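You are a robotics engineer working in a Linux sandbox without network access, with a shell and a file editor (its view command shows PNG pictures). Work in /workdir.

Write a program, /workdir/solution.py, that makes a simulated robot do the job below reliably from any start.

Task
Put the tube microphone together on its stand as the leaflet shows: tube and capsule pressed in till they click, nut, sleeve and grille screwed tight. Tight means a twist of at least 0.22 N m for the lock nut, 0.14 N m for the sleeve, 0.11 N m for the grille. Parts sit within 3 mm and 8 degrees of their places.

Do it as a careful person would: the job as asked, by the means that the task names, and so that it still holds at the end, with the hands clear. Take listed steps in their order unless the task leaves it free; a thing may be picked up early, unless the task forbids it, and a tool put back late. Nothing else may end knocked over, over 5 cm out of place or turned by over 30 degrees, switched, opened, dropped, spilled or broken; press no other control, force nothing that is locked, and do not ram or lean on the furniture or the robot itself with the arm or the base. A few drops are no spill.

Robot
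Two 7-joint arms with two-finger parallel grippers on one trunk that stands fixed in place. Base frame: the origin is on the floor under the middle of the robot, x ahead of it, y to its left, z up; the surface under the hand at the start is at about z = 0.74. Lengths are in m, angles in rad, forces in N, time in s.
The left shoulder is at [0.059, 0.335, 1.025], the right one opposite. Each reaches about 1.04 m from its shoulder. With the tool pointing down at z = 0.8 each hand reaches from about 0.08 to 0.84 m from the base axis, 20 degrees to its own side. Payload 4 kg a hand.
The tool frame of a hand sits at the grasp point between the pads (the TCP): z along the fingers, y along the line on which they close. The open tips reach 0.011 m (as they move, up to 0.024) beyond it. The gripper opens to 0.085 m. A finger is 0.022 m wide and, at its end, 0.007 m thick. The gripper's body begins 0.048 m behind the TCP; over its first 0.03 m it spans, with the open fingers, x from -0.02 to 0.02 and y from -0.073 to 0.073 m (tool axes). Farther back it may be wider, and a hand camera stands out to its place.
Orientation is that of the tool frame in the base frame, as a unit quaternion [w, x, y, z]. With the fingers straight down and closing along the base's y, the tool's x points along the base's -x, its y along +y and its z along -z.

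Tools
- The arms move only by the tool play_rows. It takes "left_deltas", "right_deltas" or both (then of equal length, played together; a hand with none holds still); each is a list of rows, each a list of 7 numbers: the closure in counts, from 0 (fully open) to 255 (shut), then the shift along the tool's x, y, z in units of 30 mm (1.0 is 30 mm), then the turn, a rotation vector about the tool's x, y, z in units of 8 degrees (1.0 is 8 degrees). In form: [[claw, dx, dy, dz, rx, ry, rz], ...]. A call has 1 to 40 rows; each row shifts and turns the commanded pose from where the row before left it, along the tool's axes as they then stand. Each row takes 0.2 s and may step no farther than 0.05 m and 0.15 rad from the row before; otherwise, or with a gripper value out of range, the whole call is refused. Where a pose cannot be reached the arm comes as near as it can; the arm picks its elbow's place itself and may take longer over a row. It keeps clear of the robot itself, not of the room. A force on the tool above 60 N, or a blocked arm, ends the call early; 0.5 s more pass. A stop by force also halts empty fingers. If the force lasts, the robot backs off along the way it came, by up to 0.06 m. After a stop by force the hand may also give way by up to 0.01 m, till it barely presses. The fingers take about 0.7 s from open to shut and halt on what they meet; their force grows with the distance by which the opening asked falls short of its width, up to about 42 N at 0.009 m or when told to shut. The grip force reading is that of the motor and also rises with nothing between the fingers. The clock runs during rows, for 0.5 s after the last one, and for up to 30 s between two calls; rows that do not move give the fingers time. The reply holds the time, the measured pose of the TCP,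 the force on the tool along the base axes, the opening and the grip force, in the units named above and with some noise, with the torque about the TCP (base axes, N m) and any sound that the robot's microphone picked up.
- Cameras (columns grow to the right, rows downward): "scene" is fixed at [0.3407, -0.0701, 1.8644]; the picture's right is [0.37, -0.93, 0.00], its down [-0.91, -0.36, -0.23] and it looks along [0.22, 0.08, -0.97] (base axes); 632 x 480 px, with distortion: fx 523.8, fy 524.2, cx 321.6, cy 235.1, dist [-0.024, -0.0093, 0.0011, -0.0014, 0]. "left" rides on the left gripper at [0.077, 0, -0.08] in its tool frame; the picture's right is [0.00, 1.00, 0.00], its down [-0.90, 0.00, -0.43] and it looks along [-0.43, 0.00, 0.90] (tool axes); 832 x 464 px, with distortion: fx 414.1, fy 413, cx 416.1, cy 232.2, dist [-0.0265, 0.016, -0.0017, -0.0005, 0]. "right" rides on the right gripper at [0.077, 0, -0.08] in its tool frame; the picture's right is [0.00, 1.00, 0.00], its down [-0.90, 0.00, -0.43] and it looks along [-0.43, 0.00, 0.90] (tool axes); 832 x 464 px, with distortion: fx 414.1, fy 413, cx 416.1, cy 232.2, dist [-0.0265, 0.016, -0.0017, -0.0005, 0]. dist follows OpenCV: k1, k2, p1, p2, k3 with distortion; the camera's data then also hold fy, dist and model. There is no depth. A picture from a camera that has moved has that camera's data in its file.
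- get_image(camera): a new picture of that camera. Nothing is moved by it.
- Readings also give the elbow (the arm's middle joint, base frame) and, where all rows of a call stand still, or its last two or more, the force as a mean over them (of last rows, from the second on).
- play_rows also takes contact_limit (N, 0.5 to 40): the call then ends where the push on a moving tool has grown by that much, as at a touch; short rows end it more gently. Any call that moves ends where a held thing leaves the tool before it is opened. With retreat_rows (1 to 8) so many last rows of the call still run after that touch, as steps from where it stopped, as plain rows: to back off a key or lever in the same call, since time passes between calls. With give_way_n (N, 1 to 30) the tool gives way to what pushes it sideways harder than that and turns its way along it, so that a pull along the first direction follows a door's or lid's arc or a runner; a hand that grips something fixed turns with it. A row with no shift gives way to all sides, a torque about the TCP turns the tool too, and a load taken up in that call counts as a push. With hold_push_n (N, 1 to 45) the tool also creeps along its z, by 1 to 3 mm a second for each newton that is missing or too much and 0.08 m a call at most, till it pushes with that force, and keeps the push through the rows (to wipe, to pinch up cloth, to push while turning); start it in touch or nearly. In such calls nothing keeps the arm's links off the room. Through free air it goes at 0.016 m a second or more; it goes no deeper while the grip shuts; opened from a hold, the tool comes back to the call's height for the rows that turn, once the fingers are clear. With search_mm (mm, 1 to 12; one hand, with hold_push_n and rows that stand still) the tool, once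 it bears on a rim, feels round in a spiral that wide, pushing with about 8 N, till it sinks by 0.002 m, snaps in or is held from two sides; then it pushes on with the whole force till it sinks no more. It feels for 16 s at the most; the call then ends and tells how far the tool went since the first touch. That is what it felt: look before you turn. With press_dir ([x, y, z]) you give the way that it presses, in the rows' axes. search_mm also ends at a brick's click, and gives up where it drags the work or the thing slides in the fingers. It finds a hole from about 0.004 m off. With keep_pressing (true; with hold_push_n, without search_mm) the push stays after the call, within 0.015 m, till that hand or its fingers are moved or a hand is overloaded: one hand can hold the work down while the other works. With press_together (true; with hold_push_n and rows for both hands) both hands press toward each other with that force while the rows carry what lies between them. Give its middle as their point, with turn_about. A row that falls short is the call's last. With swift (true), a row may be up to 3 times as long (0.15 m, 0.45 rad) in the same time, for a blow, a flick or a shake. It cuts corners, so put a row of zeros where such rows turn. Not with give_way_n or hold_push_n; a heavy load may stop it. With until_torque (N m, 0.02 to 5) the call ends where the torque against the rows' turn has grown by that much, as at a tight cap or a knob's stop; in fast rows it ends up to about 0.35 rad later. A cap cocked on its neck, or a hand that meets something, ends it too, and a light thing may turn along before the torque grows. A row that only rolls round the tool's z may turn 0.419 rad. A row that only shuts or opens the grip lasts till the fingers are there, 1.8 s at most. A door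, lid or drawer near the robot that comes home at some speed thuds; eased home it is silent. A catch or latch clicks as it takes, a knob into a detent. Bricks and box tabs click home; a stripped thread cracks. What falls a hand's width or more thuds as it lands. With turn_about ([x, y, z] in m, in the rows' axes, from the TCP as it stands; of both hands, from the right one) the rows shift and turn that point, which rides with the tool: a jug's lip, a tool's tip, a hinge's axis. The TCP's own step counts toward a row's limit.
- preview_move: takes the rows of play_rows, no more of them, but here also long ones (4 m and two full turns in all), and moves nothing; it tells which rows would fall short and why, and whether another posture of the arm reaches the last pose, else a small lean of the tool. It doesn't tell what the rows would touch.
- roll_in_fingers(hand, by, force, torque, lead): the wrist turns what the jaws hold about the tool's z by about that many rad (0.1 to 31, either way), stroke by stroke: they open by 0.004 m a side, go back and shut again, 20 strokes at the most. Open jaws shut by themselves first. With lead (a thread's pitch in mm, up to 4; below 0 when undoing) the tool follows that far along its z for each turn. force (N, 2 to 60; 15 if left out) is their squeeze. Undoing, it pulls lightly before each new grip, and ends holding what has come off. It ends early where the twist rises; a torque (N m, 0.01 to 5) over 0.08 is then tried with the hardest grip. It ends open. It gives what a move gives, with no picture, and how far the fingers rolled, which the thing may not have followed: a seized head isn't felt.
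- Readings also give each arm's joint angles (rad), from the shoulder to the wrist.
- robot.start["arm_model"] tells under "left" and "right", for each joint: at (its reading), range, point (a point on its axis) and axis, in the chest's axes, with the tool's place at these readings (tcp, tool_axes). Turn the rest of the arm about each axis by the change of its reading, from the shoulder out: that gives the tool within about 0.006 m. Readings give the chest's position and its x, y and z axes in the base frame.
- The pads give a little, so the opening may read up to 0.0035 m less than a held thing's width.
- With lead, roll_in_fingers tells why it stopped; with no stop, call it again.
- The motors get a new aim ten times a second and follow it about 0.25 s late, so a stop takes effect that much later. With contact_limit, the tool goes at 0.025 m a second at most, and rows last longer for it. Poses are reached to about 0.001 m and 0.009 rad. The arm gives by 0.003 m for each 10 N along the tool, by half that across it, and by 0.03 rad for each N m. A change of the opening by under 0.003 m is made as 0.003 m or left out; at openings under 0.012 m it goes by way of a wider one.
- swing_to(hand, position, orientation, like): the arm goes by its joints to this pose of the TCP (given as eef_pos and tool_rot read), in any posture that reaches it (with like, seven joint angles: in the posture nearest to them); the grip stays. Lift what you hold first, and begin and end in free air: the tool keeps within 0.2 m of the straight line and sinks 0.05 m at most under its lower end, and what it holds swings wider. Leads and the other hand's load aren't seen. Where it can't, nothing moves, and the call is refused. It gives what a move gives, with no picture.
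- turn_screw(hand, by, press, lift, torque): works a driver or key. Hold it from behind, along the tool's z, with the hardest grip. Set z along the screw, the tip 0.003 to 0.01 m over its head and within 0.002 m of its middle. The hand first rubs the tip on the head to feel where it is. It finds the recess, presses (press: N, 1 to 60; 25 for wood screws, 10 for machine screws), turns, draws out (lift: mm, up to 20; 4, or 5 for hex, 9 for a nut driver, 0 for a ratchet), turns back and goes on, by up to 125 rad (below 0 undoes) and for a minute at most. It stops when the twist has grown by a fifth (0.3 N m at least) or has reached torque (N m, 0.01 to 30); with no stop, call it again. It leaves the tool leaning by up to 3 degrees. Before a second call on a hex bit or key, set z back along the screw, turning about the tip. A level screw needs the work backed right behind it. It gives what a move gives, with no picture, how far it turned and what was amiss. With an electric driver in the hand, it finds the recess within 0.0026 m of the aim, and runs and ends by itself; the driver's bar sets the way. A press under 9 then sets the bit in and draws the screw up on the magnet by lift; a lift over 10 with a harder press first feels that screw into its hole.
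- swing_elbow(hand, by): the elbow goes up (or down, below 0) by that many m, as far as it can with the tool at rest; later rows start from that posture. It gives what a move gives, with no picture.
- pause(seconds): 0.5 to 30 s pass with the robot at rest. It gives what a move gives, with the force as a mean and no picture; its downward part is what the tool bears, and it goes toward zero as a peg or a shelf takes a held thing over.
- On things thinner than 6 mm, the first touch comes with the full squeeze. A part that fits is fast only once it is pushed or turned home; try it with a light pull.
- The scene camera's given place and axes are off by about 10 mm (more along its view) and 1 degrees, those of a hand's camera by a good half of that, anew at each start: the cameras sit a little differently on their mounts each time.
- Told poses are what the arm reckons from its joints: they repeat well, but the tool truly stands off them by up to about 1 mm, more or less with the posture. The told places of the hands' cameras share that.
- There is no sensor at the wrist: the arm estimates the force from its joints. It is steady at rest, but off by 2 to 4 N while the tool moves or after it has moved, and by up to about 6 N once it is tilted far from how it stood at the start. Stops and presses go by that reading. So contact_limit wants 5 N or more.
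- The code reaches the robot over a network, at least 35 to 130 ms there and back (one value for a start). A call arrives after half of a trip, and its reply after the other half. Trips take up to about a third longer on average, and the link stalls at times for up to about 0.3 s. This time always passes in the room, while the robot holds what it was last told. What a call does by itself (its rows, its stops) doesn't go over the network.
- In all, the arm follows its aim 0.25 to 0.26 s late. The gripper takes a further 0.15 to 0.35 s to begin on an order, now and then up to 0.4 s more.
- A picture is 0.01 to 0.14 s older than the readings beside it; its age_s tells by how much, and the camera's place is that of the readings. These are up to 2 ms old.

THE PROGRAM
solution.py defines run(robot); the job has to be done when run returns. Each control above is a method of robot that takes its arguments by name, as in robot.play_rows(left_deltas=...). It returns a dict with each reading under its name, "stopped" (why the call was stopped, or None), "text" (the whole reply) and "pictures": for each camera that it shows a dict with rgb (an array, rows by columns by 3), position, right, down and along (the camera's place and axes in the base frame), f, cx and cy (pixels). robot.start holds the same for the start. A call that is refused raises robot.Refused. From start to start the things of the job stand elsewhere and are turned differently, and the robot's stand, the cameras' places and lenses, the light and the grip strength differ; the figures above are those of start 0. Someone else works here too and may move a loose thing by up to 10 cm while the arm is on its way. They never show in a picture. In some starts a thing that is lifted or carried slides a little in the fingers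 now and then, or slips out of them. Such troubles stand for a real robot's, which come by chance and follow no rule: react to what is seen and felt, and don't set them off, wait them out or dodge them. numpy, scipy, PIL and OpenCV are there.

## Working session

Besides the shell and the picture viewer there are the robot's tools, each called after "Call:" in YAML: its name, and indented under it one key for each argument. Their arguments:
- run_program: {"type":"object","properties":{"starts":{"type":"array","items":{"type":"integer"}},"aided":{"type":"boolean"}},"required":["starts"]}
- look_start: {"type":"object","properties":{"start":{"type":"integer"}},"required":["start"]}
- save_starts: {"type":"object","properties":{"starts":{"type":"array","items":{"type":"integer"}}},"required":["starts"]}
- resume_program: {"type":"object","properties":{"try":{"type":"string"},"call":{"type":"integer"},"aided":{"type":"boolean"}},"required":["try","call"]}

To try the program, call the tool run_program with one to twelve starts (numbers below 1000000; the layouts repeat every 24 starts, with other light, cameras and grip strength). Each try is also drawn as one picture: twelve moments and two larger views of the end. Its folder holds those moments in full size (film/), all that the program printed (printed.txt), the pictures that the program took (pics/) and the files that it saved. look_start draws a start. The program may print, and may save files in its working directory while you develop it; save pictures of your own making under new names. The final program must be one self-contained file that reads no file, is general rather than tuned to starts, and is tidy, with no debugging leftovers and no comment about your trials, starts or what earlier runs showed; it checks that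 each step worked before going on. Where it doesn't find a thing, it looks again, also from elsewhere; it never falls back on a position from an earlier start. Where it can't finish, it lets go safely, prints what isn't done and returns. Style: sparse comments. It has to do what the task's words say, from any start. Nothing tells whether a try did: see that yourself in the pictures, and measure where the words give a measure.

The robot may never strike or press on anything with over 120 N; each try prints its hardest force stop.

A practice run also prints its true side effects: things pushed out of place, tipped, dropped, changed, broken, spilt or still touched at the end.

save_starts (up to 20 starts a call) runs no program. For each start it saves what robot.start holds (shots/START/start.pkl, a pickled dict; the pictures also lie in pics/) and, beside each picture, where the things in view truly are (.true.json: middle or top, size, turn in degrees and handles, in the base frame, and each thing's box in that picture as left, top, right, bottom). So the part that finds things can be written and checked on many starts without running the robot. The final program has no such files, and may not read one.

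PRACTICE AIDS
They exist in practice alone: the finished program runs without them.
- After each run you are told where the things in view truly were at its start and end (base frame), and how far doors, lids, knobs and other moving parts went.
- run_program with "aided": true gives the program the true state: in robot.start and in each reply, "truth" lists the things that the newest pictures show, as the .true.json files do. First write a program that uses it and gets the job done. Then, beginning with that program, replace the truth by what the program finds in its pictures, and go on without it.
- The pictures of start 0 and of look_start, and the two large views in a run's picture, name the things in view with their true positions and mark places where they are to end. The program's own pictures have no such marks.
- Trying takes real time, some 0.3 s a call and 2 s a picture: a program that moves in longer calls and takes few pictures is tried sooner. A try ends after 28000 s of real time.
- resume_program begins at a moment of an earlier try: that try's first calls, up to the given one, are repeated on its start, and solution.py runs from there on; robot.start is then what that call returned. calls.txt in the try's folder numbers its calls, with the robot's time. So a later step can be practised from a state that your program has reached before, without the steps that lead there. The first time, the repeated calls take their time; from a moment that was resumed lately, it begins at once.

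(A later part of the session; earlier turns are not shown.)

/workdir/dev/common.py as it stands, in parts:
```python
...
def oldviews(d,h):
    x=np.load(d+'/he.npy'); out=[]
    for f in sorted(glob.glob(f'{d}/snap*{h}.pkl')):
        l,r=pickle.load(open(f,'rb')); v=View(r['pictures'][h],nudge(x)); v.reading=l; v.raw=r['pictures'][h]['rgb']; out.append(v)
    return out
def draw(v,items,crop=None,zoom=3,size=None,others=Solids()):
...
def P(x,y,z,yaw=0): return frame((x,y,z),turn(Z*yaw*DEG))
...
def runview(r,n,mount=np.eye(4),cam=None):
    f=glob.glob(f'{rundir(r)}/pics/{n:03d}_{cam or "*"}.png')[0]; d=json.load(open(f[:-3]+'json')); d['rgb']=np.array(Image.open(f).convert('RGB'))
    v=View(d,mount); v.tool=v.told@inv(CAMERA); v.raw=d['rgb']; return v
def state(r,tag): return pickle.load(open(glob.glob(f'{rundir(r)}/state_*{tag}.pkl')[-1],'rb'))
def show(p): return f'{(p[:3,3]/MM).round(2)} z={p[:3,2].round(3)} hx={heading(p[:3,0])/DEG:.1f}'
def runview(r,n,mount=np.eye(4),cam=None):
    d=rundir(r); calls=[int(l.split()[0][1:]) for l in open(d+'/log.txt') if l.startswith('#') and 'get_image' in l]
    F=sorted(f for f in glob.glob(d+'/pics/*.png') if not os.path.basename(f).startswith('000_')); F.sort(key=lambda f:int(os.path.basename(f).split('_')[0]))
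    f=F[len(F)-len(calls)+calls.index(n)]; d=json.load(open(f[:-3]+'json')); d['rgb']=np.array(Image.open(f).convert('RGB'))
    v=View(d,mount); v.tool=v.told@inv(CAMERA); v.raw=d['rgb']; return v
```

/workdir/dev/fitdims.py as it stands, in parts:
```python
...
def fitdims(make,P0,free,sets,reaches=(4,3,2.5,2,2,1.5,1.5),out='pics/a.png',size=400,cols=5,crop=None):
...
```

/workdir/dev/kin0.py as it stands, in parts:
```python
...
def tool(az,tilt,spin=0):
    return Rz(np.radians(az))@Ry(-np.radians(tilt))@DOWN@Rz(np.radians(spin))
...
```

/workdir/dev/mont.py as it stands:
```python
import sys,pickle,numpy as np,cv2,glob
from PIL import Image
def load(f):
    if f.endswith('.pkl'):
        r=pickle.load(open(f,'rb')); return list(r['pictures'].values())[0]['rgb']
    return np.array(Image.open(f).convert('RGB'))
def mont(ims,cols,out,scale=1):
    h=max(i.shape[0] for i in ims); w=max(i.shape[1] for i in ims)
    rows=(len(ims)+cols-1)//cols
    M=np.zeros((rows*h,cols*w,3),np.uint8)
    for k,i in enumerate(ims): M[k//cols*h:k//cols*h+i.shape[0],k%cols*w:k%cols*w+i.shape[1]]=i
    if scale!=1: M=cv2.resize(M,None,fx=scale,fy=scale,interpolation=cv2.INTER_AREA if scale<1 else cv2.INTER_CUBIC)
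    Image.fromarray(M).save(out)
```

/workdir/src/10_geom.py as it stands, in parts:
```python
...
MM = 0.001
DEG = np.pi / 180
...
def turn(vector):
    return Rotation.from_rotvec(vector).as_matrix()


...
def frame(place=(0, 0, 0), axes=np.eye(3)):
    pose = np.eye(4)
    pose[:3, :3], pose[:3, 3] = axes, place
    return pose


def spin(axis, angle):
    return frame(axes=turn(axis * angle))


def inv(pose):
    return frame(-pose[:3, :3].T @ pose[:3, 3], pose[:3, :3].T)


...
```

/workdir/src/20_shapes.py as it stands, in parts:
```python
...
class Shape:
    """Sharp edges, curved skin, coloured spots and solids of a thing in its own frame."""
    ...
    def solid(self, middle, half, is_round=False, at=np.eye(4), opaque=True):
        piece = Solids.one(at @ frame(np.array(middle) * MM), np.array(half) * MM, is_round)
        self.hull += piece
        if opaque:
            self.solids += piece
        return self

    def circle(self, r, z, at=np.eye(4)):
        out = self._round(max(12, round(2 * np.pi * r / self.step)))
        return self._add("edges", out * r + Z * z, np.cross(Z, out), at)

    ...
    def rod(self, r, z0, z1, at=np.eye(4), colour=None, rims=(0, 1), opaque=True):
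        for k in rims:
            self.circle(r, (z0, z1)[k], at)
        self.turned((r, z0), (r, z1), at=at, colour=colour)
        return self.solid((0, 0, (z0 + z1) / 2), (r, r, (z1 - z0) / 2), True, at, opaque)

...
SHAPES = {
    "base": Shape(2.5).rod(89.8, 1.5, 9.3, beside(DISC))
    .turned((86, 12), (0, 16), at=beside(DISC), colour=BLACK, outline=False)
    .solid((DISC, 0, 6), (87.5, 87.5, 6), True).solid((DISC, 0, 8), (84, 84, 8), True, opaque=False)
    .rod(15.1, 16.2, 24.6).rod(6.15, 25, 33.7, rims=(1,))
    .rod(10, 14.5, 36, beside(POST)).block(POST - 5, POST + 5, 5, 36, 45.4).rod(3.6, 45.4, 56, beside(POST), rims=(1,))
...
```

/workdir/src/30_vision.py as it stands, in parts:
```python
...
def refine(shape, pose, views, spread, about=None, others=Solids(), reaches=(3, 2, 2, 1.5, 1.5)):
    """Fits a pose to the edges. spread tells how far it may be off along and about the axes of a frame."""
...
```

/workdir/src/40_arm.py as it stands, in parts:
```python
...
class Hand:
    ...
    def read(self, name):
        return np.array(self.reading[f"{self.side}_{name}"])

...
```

View /workdir/pics/a.png

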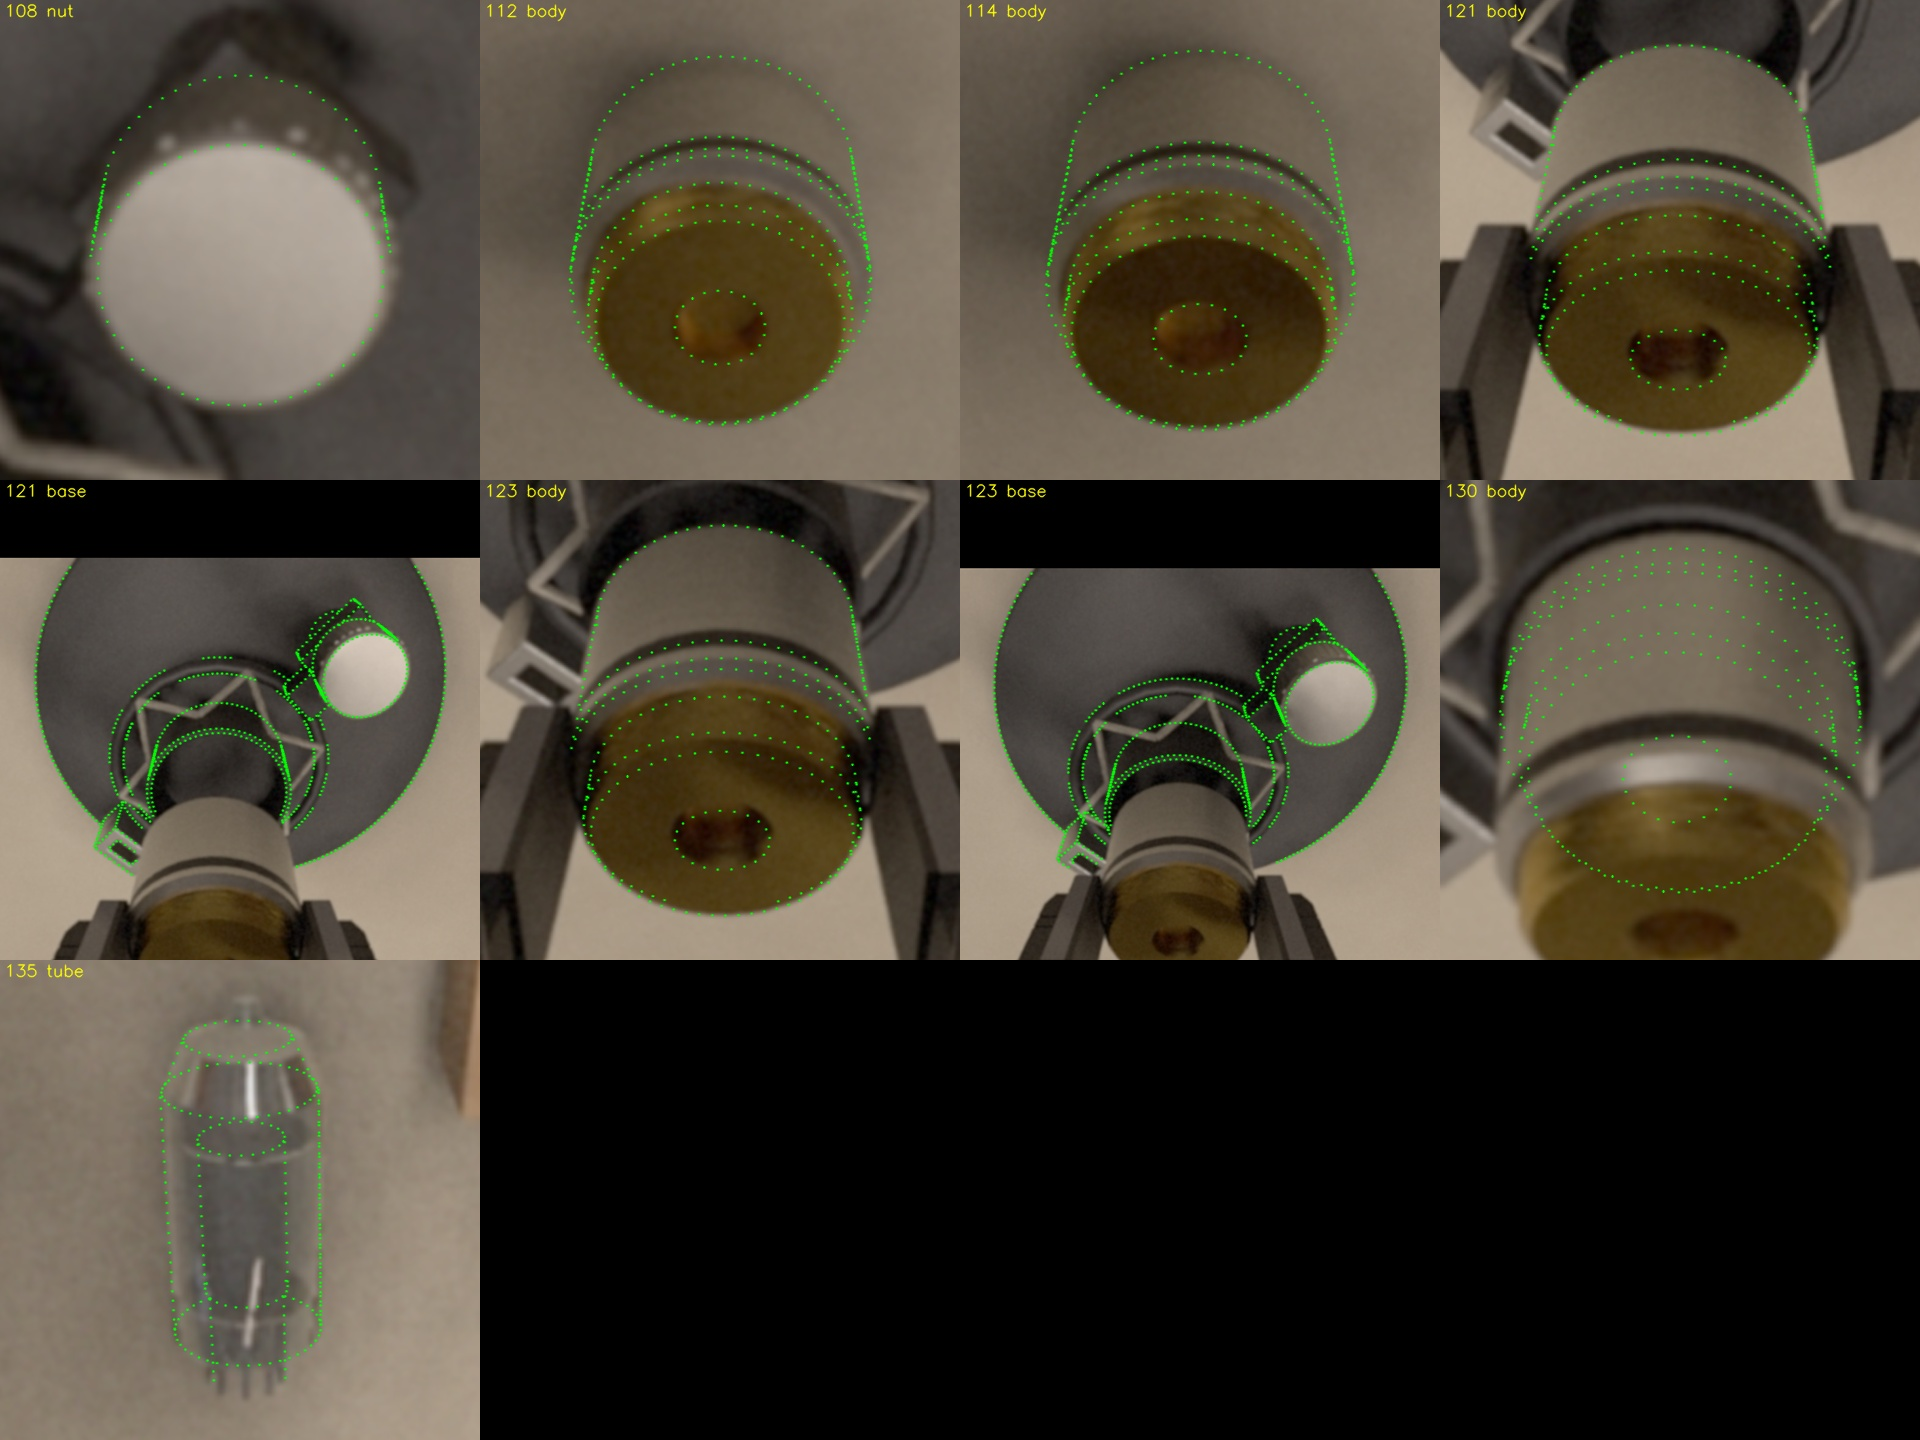

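```bash
cd /workdir && ls runs/012_start18 runs/012_start18/pics | head -80 | tr '\n' ' '; cat dev/fitdims.py; cat dev/dims.py
```

```text
runs/012_start18: calls.txt film film.png log.txt ov_074_001_nut.jpg ov_076_002_nut.jpg ov_083_003_nut.jpg ov_083_004_base.jpg ov_085_005_nut.jpg ov_085_006_base.jpg ov_092_007_nut.jpg ov_095_008_base.jpg ov_108_009_nut.jpg ov_112_010_body.jpg ov_114_011_body.jpg ov_121_012_body.jpg ov_121_013_base.jpg ov_123_014_body.jpg ov_123_015_base.jpg ov_130_016_body.jpg ov_135_017_tube.jpg ov_137_018_tube.jpg pics printed.txt solution.py state_087_hover_nut.pkl state_099_screw_nut.pkl state_110_done_nut.pkl state_125_hover_body.pkl state_132_done_body.pkl  runs/012_start18/pics: 093_left.json 093_left.png 095_left.json 095_left.png 103_left.json 103_left.png 105_left.json 105_left.png 114_left.json 114_left.png 115_left.json 115_left.png 117_left.json 117_left.png 125_left.json 125_left.png 128_left.json 128_left.png 131_left.json 131_left.png 134_left.json 134_left.png 135_left.json 135_left.png 138_left.json 138_left.png 140_left.json 140_left.png 148_left.json 148_left.png 150_left.json 150_left.png 158_left.json 158_left.png 159_left.json 159_left.png 163_right.json 163_right.png 165_right.json 165_right.png # joint fit of shape parameters and poses: make(params)->Shape with fixed topology
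exec(open('/workdir/dev/common.py').read())
from scipy.spatial import cKDTree
def fitdims(make,P0,free,sets,reaches=(4,3,2.5,2,2,1.5,1.5),out='pics/a.png',size=400,cols=5,crop=None):
    Pm=dict(P0); sets=[list(s) for s in sets]; n=len(free)
    for reach in reaches:
        s=make(**Pm); base=np.vstack([s.edges[:,:3],s.skin[:,:3]]); tree=cKDTree(base); D=[]
        for k in free:
            for e in (1e-4,-1e-4):
                q=make(**{**Pm,k:Pm[k]+e}); b=np.vstack([q.edges[:,:3],q.skin[:,:3]])
                if b.shape==base.shape: break
            D.append((b-base)/e)
        D=np.array(D); N=n+6*len(sets); H=np.zeros((N,N)); g=np.zeros(N); H[:n,:n]=np.eye(n)/2**2; g[:n]=[(P0[k]-Pm[k])/2**2 for k in free]
        for i,(views,pose,spread,*rest) in enumerate(sets):
            sl=slice(n+6*i,n+6*i+6); spread=np.array(spread); H[sl,sl]+=np.eye(6)
            for v in views:
                m,w,p,pull=edge_terms(v,s,pose,rest[0] if rest else Solids(),reach)
                k=tree.query(apply(inv(pose),p))[1]; L=np.zeros((len(m),N))
                L[:,:n]=np.einsum('pnj,nj->np',D[:,k],pull@pose[:3,:3]); L[:,sl]=levers(p,pull,frame(pose[:3,3]))*spread
                H+=(L.T*w)@L; g+=(L.T*w)@m
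        x=np.linalg.solve(H,g); sd=np.sqrt(np.diag(np.linalg.inv(H)))
        for k,d in zip(free,x): Pm[k]+=d
        for i,S in enumerate(sets):
            st=x[n+6*i:n+6*i+6]*S[2]; S[1]=frame(S[1][:3,3]+st[:3],turn(st[3:])@S[1][:3,:3])
    print(' '.join(f'{k}={Pm[k]:.2f}({d:.2f})' for k,d in zip(free,sd)))
    s=make(**Pm)
    for S in sets: print('   ',show(S[1]),round(refine(s,S[1],S[0],[1e-6]*6,reaches=(1.5,),others=S[3] if len(S)>3 else Solids())[1],3))
    ims=[draw(v,[(s,S[1])],size=size,crop=crop and crop(v,S[1])) for S in sets for v in S[0]]
    mont(ims[:cols*3],cols,out)
    return Pm
exec(open('/workdir/dev/common.py').read())
log=[]
_add=Shape._add
def add(self,name,points,ways,at,*extra):
    n0=len(getattr(self,name)); _add(self,name,points,ways,at,*extra)
    if name!='spots': self.__dict__.setdefault('log',[]).append((name,n0,len(getattr(self,name)),at,points.reshape(-1,3),ways.reshape(-1,3)))
    return self
src=open('/workdir/src/20_shapes.py').read()
Shape._add=add
exec(src[src.index('def beside'):])
from scipy.spatial import cKDTree
def dims(name,sets):
    s=SHAPES[name]; groups={}; pts=[]; gid=[]; dirs=[]
    for kind,a,b,at,p,w in s.log:
        r=np.hypot(p[:,0],p[:,1]); out=unit(p*[1,1,0])@at[:3,:3].T; ax=np.tile(at[:3,2],(len(p),1)); ex=np.tile(at[:3,0],(len(p),1))
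        rows=getattr(s,kind)[a:b]
        if kind=='edges' and np.ptp(w,axis=0).max()>0.5: key=('circle',round(at[0,3]*1000),round(r[0],1),round(p[0,2],1),'dr dz dx'); D=[out,ax,ex]
        elif kind=='edges': key=('line',tuple(np.round(p.mean(0),1).tolist()),'xyz'[np.abs(w[0]).argmax()]); D=[np.tile(e,(len(p),1)) for e in np.eye(3)]
        elif len(p)==60: key=('skin',round(at[0,3]*1000),round(r[0],1) if abs(w[0,2])<0.01 else 'cone','dr dz dx'); D=[out,ax,ex]
        else: key=('bend','dR dz dtube'); D=[out,ax,rows[:,3:]]
        g=groups.setdefault(key,len(groups)); pts.append(rows[:,:3]); gid+= [g]*len(p); dirs.append(np.stack(D,1))
    tree=cKDTree(np.vstack(pts)); gid=np.array(gid); dirs=np.vstack(dirs); G=len(groups)
    H=np.zeros((G,3,3)); B=np.zeros((G,3)); W=np.zeros(G); N=np.zeros(G); ims=[]
    for views,pose,spread in sets:
        pose,sup=refine(s,pose,views,spread,reaches=(6,4,3,2,2,1.5,1.5))
        print(name,'pose',pose[:3,3],np.degrees(heading(pose[:3,0])).round(2),pose[:3,2],'support',round(sup,2))
        for v in views:
            m,w,p,pull=edge_terms(v,s,pose,Solids(),3.5)
            k=tree.query(apply(inv(pose),p))[1]; L=np.einsum('nij,nj->ni',dirs[k],pull@pose[:3,:3])*MM
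            np.add.at(H,gid[k],w[:,None,None]*L[:,:,None]*L[:,None]); np.add.at(B,gid[k],(w*m)[:,None]*L); np.add.at(W,gid[k],w); np.add.at(N,gid[k],1)
            ims.append(draw(v,[(s,pose)],size=380))
    for key,g in groups.items():
        if W[g]>8 and key[0]!='line': print('  ',*key,np.linalg.solve(H[g]+2*np.eye(3),B[g]).round(1),'w %.2f'%(W[g]/N[g]))
    return ims
A=oldviews('runs/005_start18','left'); Bv=oldviews('runs/006_start0','right')
up=[.003,.003,.001,0,0,.03]; ly=[.003,.003,.001,0,0,.03]
jobs={'base':[(A[:10],P(.493,.147,.74,180),up),(Bv[4:7],P(.68,.024,.74,169+90)@beside(-12),up)],
'mount':[(A[10:16],P(.707,.264,.74,-87)@beside(-15.5),up)],'body':[(A[16:19],P(.722,.466,.74),up)],'ring':[(A[19:21],P(.583,.336,.74),up)],'nut':[(A[21:23],P(.492,.519,.74),up)],
'tube':[(Bv[7:11],lying('',.52,-.154,16,10.5,28.5),ly)],'capsule':[(Bv[7:11],lying('',.541,-.2,71,12,14.5),ly)],'grille':[(Bv[11:14],lying('',.524,.059,101,23,29),ly)],'sleeve':[(Bv[14:18],lying('',.694,-.308,126,23,43),ly)],
'filter':[(Bv[19:24],P(.763,-.168,.744,-4),up)],'holder':[(Bv[18:22],P(.763,-.168,.74,-4),up)]}
ims=[]
for n in sys.argv[1:]:
    i=dims(n,jobs[n]); ims+=i[::max(1,len(i)//5)][:5] if len(sys.argv)<5 else i[:2]
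mont(ims,5,'pics/a.png')
```

```bash
cd /workdir && cat > /tmp/t.py <<'E'
exec(open('/workdir/dev/common.py').read())
s=state('012','hover_body'); m=s['hands'][0]['mount']
ims=[]
for n in (114,121,123,130):
    v=runview('012',n,m); im=(255*(v.raw/255.)**0.6).astype(np.uint8)
    c=im[140:464,254:578] if n!=114 else im[100:424,254:578]
    ims.append(cv2.resize(c,None,fx=2.6,fy=2.6,interpolation=cv2.INTER_CUBIC))
mont(ims,2,'pics/a.png')
E
python3 /tmp/t.py
```

```text
(no output)
```

View /workdir/pics/a.png

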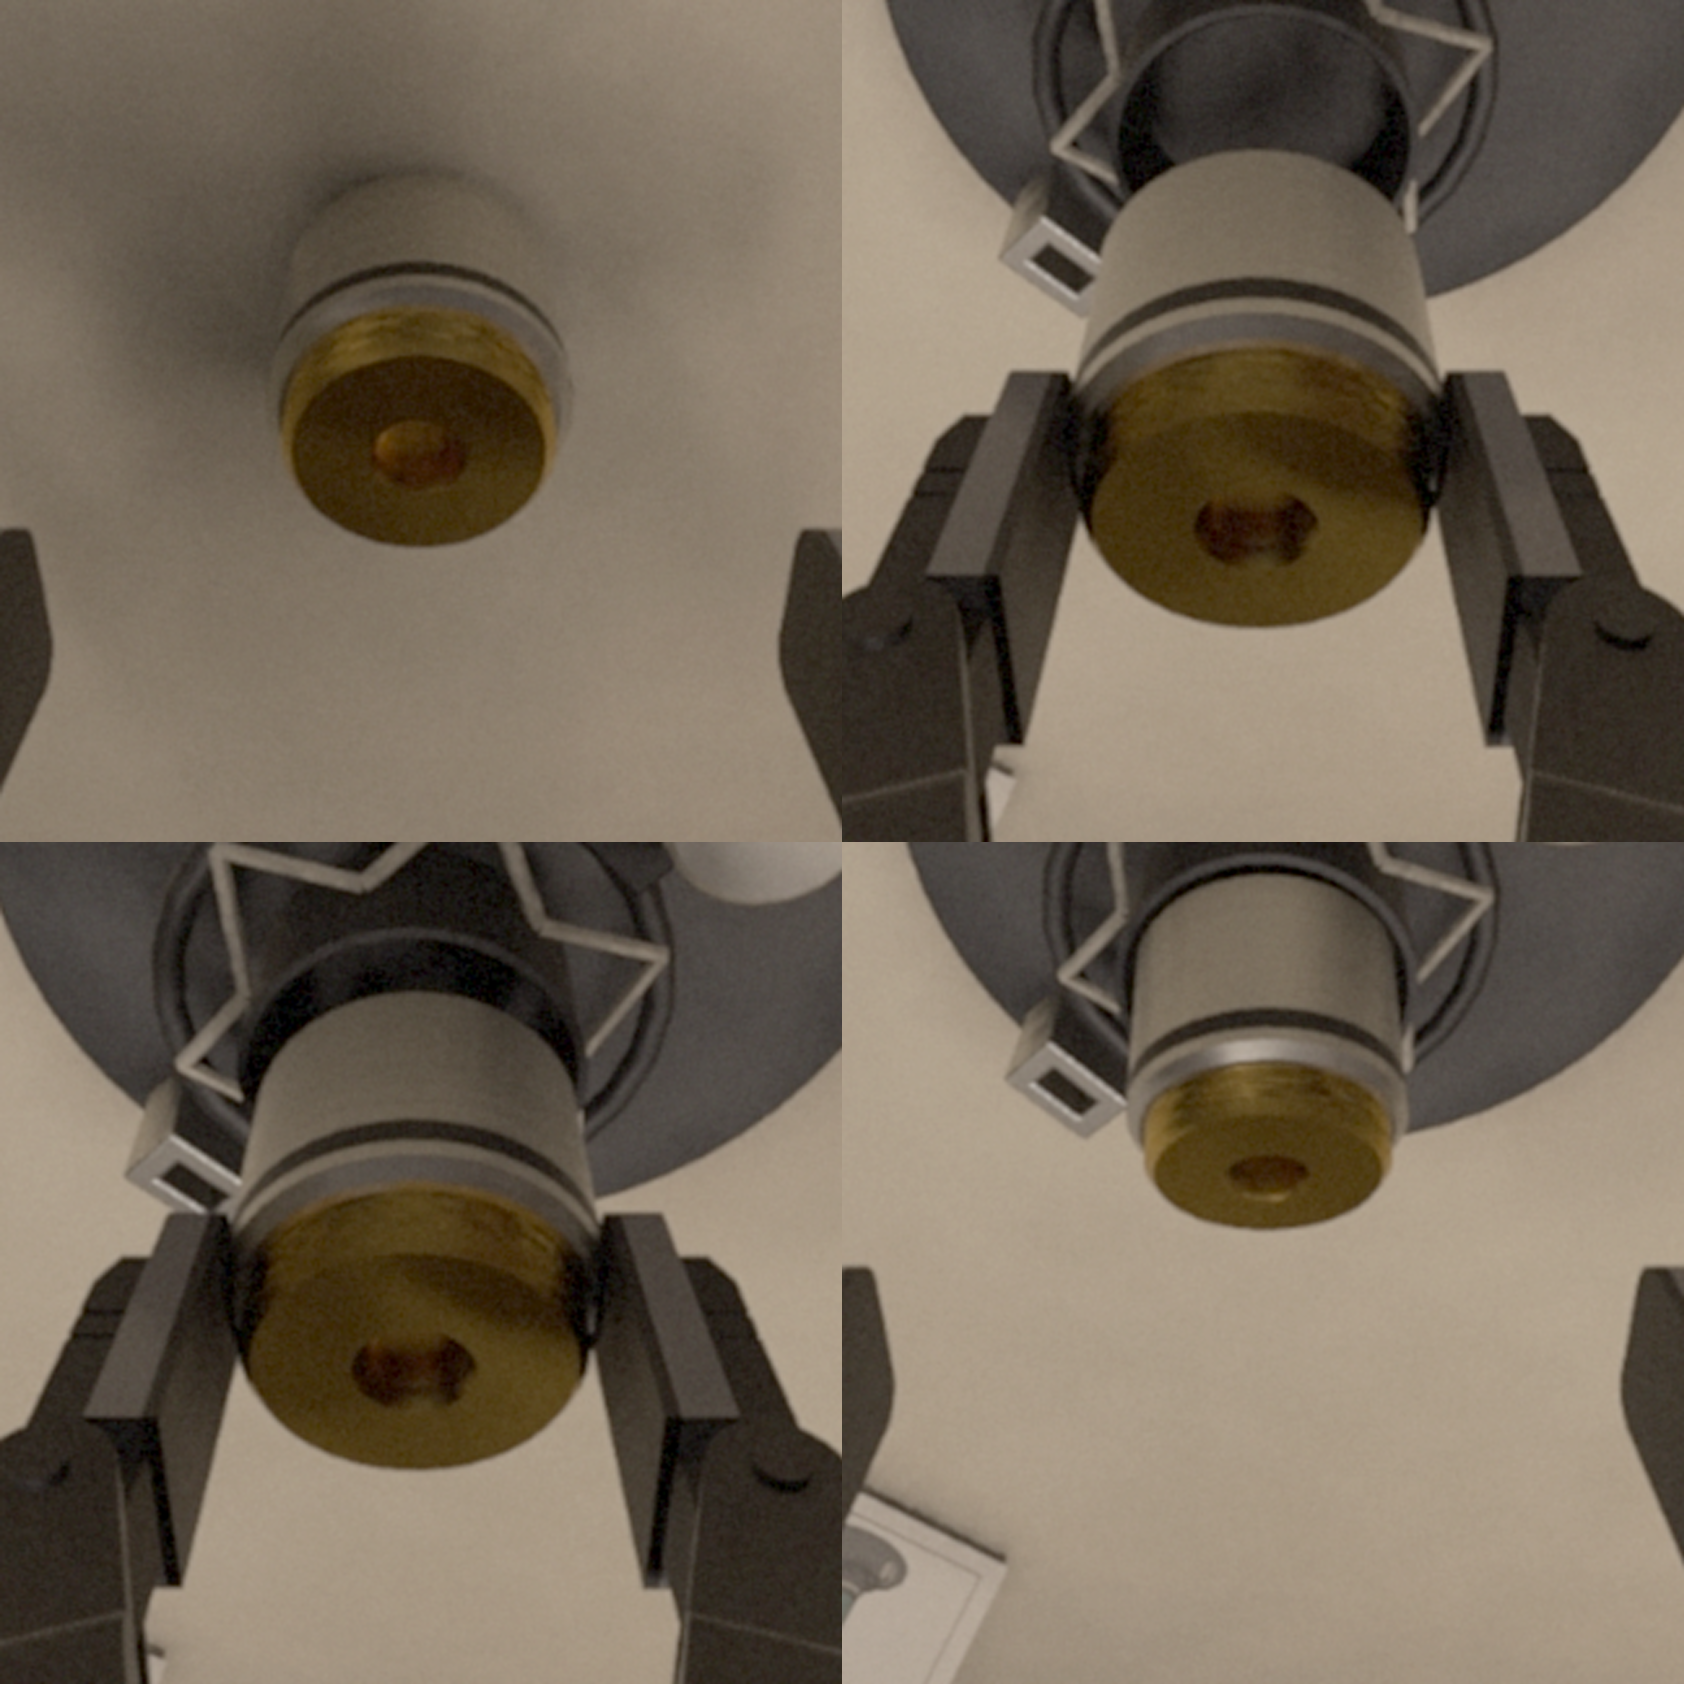

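```bash
cd /workdir && cat > /tmp/t.py <<'E'
exec(open('/workdir/dev/common.py').read())
s=state('012','hover_body'); m=s['hands'][0]['mount']; held=s['hands'][0]['held']
geo=frame(np.array([5.9,.1,47.7])*MM, turn(Y*(np.arcsin(.177)-np.arcsin(.213))*-1)@held[:3,:3]); print(show(geo), show(held))
ims=[]
for n in (121,123):
    v=runview('012',n,m); res=[]
    about=v.tool@frame(Z*0.01)
    for a in range(-16,17,4):
      for dz in (-2,1,4,7):
        for dx in (-4,0,4):
            p=about@frame((dx*MM,0,dz*MM))@spin(Y,a*DEG)@inv(about)@v.tool@geo
            p,sup=refine(SHAPES['body'],p,[v],(.003,.0005,.003,.004,.08,.004),about,reaches=(5,4,3,2,2,1.5,1.5))
            res.append((sup,inv(v.tool)@p))
    res.sort(key=lambda r:-r[0])
    for sup,p in res[:3]: print(n,round(sup,3),show(p))
    ims.append(draw(v,[(SHAPES['body'],v.tool@res[0][1])],size=700))
    ims.append(draw(v,[(SHAPES['body'],v.tool@geo)],size=700))
mont(ims,2,'pics/a.png')
E
python3 /tmp/t.py
```

```text
[ 5.9  0.1 47.7] z=[-0.249 -0.002 -0.969] hx=-104.7 [ 5.52  0.08 51.74] z=[-0.213 -0.002 -0.977] hx=-104.8
121 0.292 [ 6.42  0.1  50.39] z=[-0.18  -0.002 -0.984] hx=-104.9
121 0.29 [ 6.35  0.1  50.44] z=[-0.179 -0.002 -0.984] hx=-104.9
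121 0.29 [ 6.28  0.11 50.48] z=[-0.178 -0.002 -0.984] hx=-104.9
123 0.277 [ 6.81  0.08 50.11] z=[-0.185 -0.001 -0.983] hx=-104.9
123 0.276 [ 6.77  0.07 50.15] z=[-0.185 -0.001 -0.983] hx=-104.9
123 0.26 [ 6.38  0.04 50.33] z=[-0.178  0.    -0.984] hx=-105.0
```

View /workdir/pics/a.png

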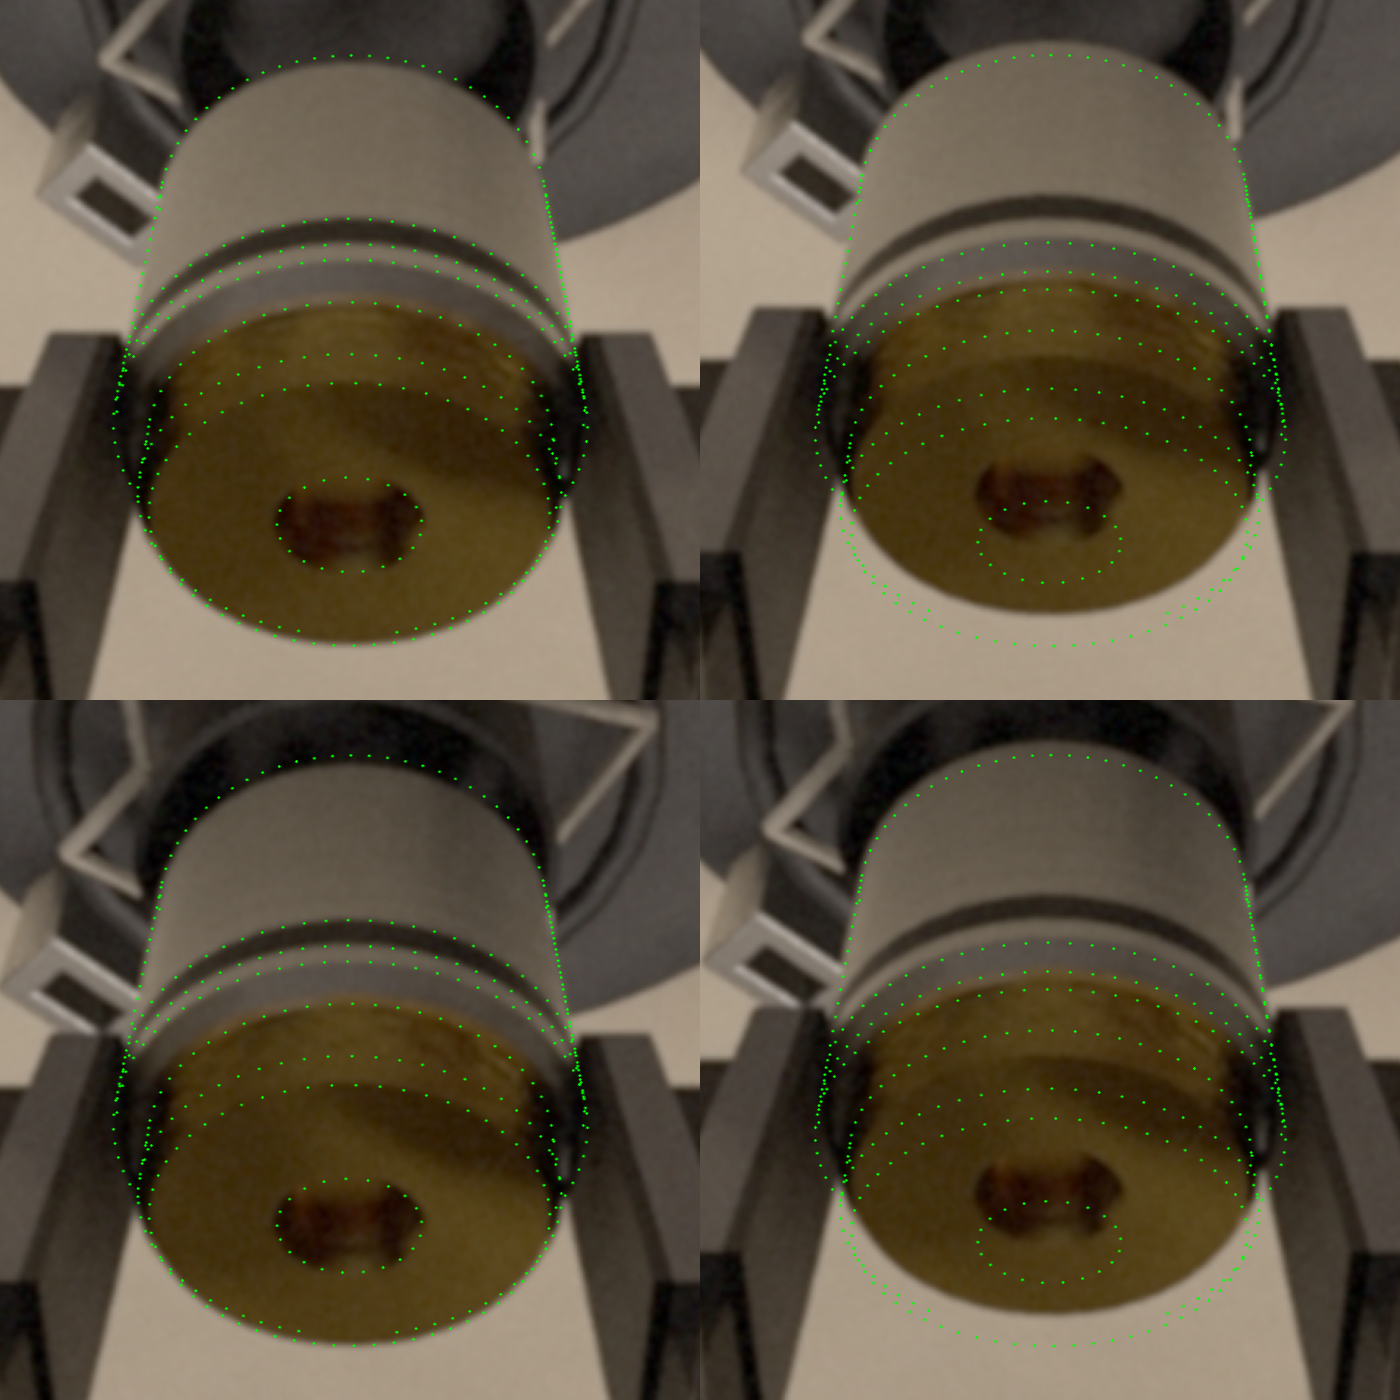

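```bash
cd /workdir && cat > /tmp/t.py <<'E'
exec(open('/workdir/dev/fitdims.py').read())
s=state('012','hover_body'); m=s['hands'][0]['mount']; held=s['hands'][0]['held']
def make(R,z0,b0,b1,z1,r,t0,t1,rt,zt,rh):
    return Shape().rod(R,z0,b0).rod(R,b0,b1,rims=(1,)).rod(R,b1,z1,rims=(1,)).rod(r,t0,t1,rims=(0,)).circle(rt,zt).circle(rh,zt).solid((0,0,40),(17.5,17.5,5.6),True)
P0=dict(R=23,z0=1,b0=29.4,b1=33.1,z1=35.3,r=19.5,t0=36.9,t1=43.5,rt=18.2,zt=45.6,rh=6.6)
geo=frame(np.array([6.4,.1,50.4])*MM, turn(Y*(np.arcsin(.177)-np.arcsin(.213)))@held[:3,:3]); print(show(geo))
A=oldviews('runs/005_start18','left')
V=[runview('012',n,m) for n in (112,114,121,123)]
up=[.003,.003,.0001,1e-4,1e-4,1e-4]; fr=[.002,.002,.002,.001,.001,1e-4]
sets=[(V[:2],P(.7225,.4664,.74),up),(A[16:19],P(.722,.466,.74),up)]+[([v],v.tool@geo,fr) for v in V[2:]]
fitdims(make,P0,[k for k in P0 if k!='t1'],sets,cols=4)
E
python3 /tmp/t.py
```

```text
[ 6.4  0.1 50.4] z=[-0.177 -0.002 -0.984] hx=-104.9
R=23.09(0.04) z0=1.58(0.15) b0=29.45(0.12) b1=33.11(0.12) z1=35.57(0.12) r=19.65(0.08) t0=37.23(0.16) rt=18.16(0.04) zt=45.46(0.11) rh=6.89(0.06)
    [722.54 466.48 740.09] z=[0. 0. 1.] hx=0.0 0.272
    [722.46 466.66 739.93] z=[ 0. -0.  1.] hx=-0.0 0.343
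    [496.03 147.3  839.18] z=[0.002 0.    1.   ] hx=-29.3 0.405
    [494.16 147.68 812.96] z=[-0.022 -0.021  1.   ] hx=-29.7 0.388
```

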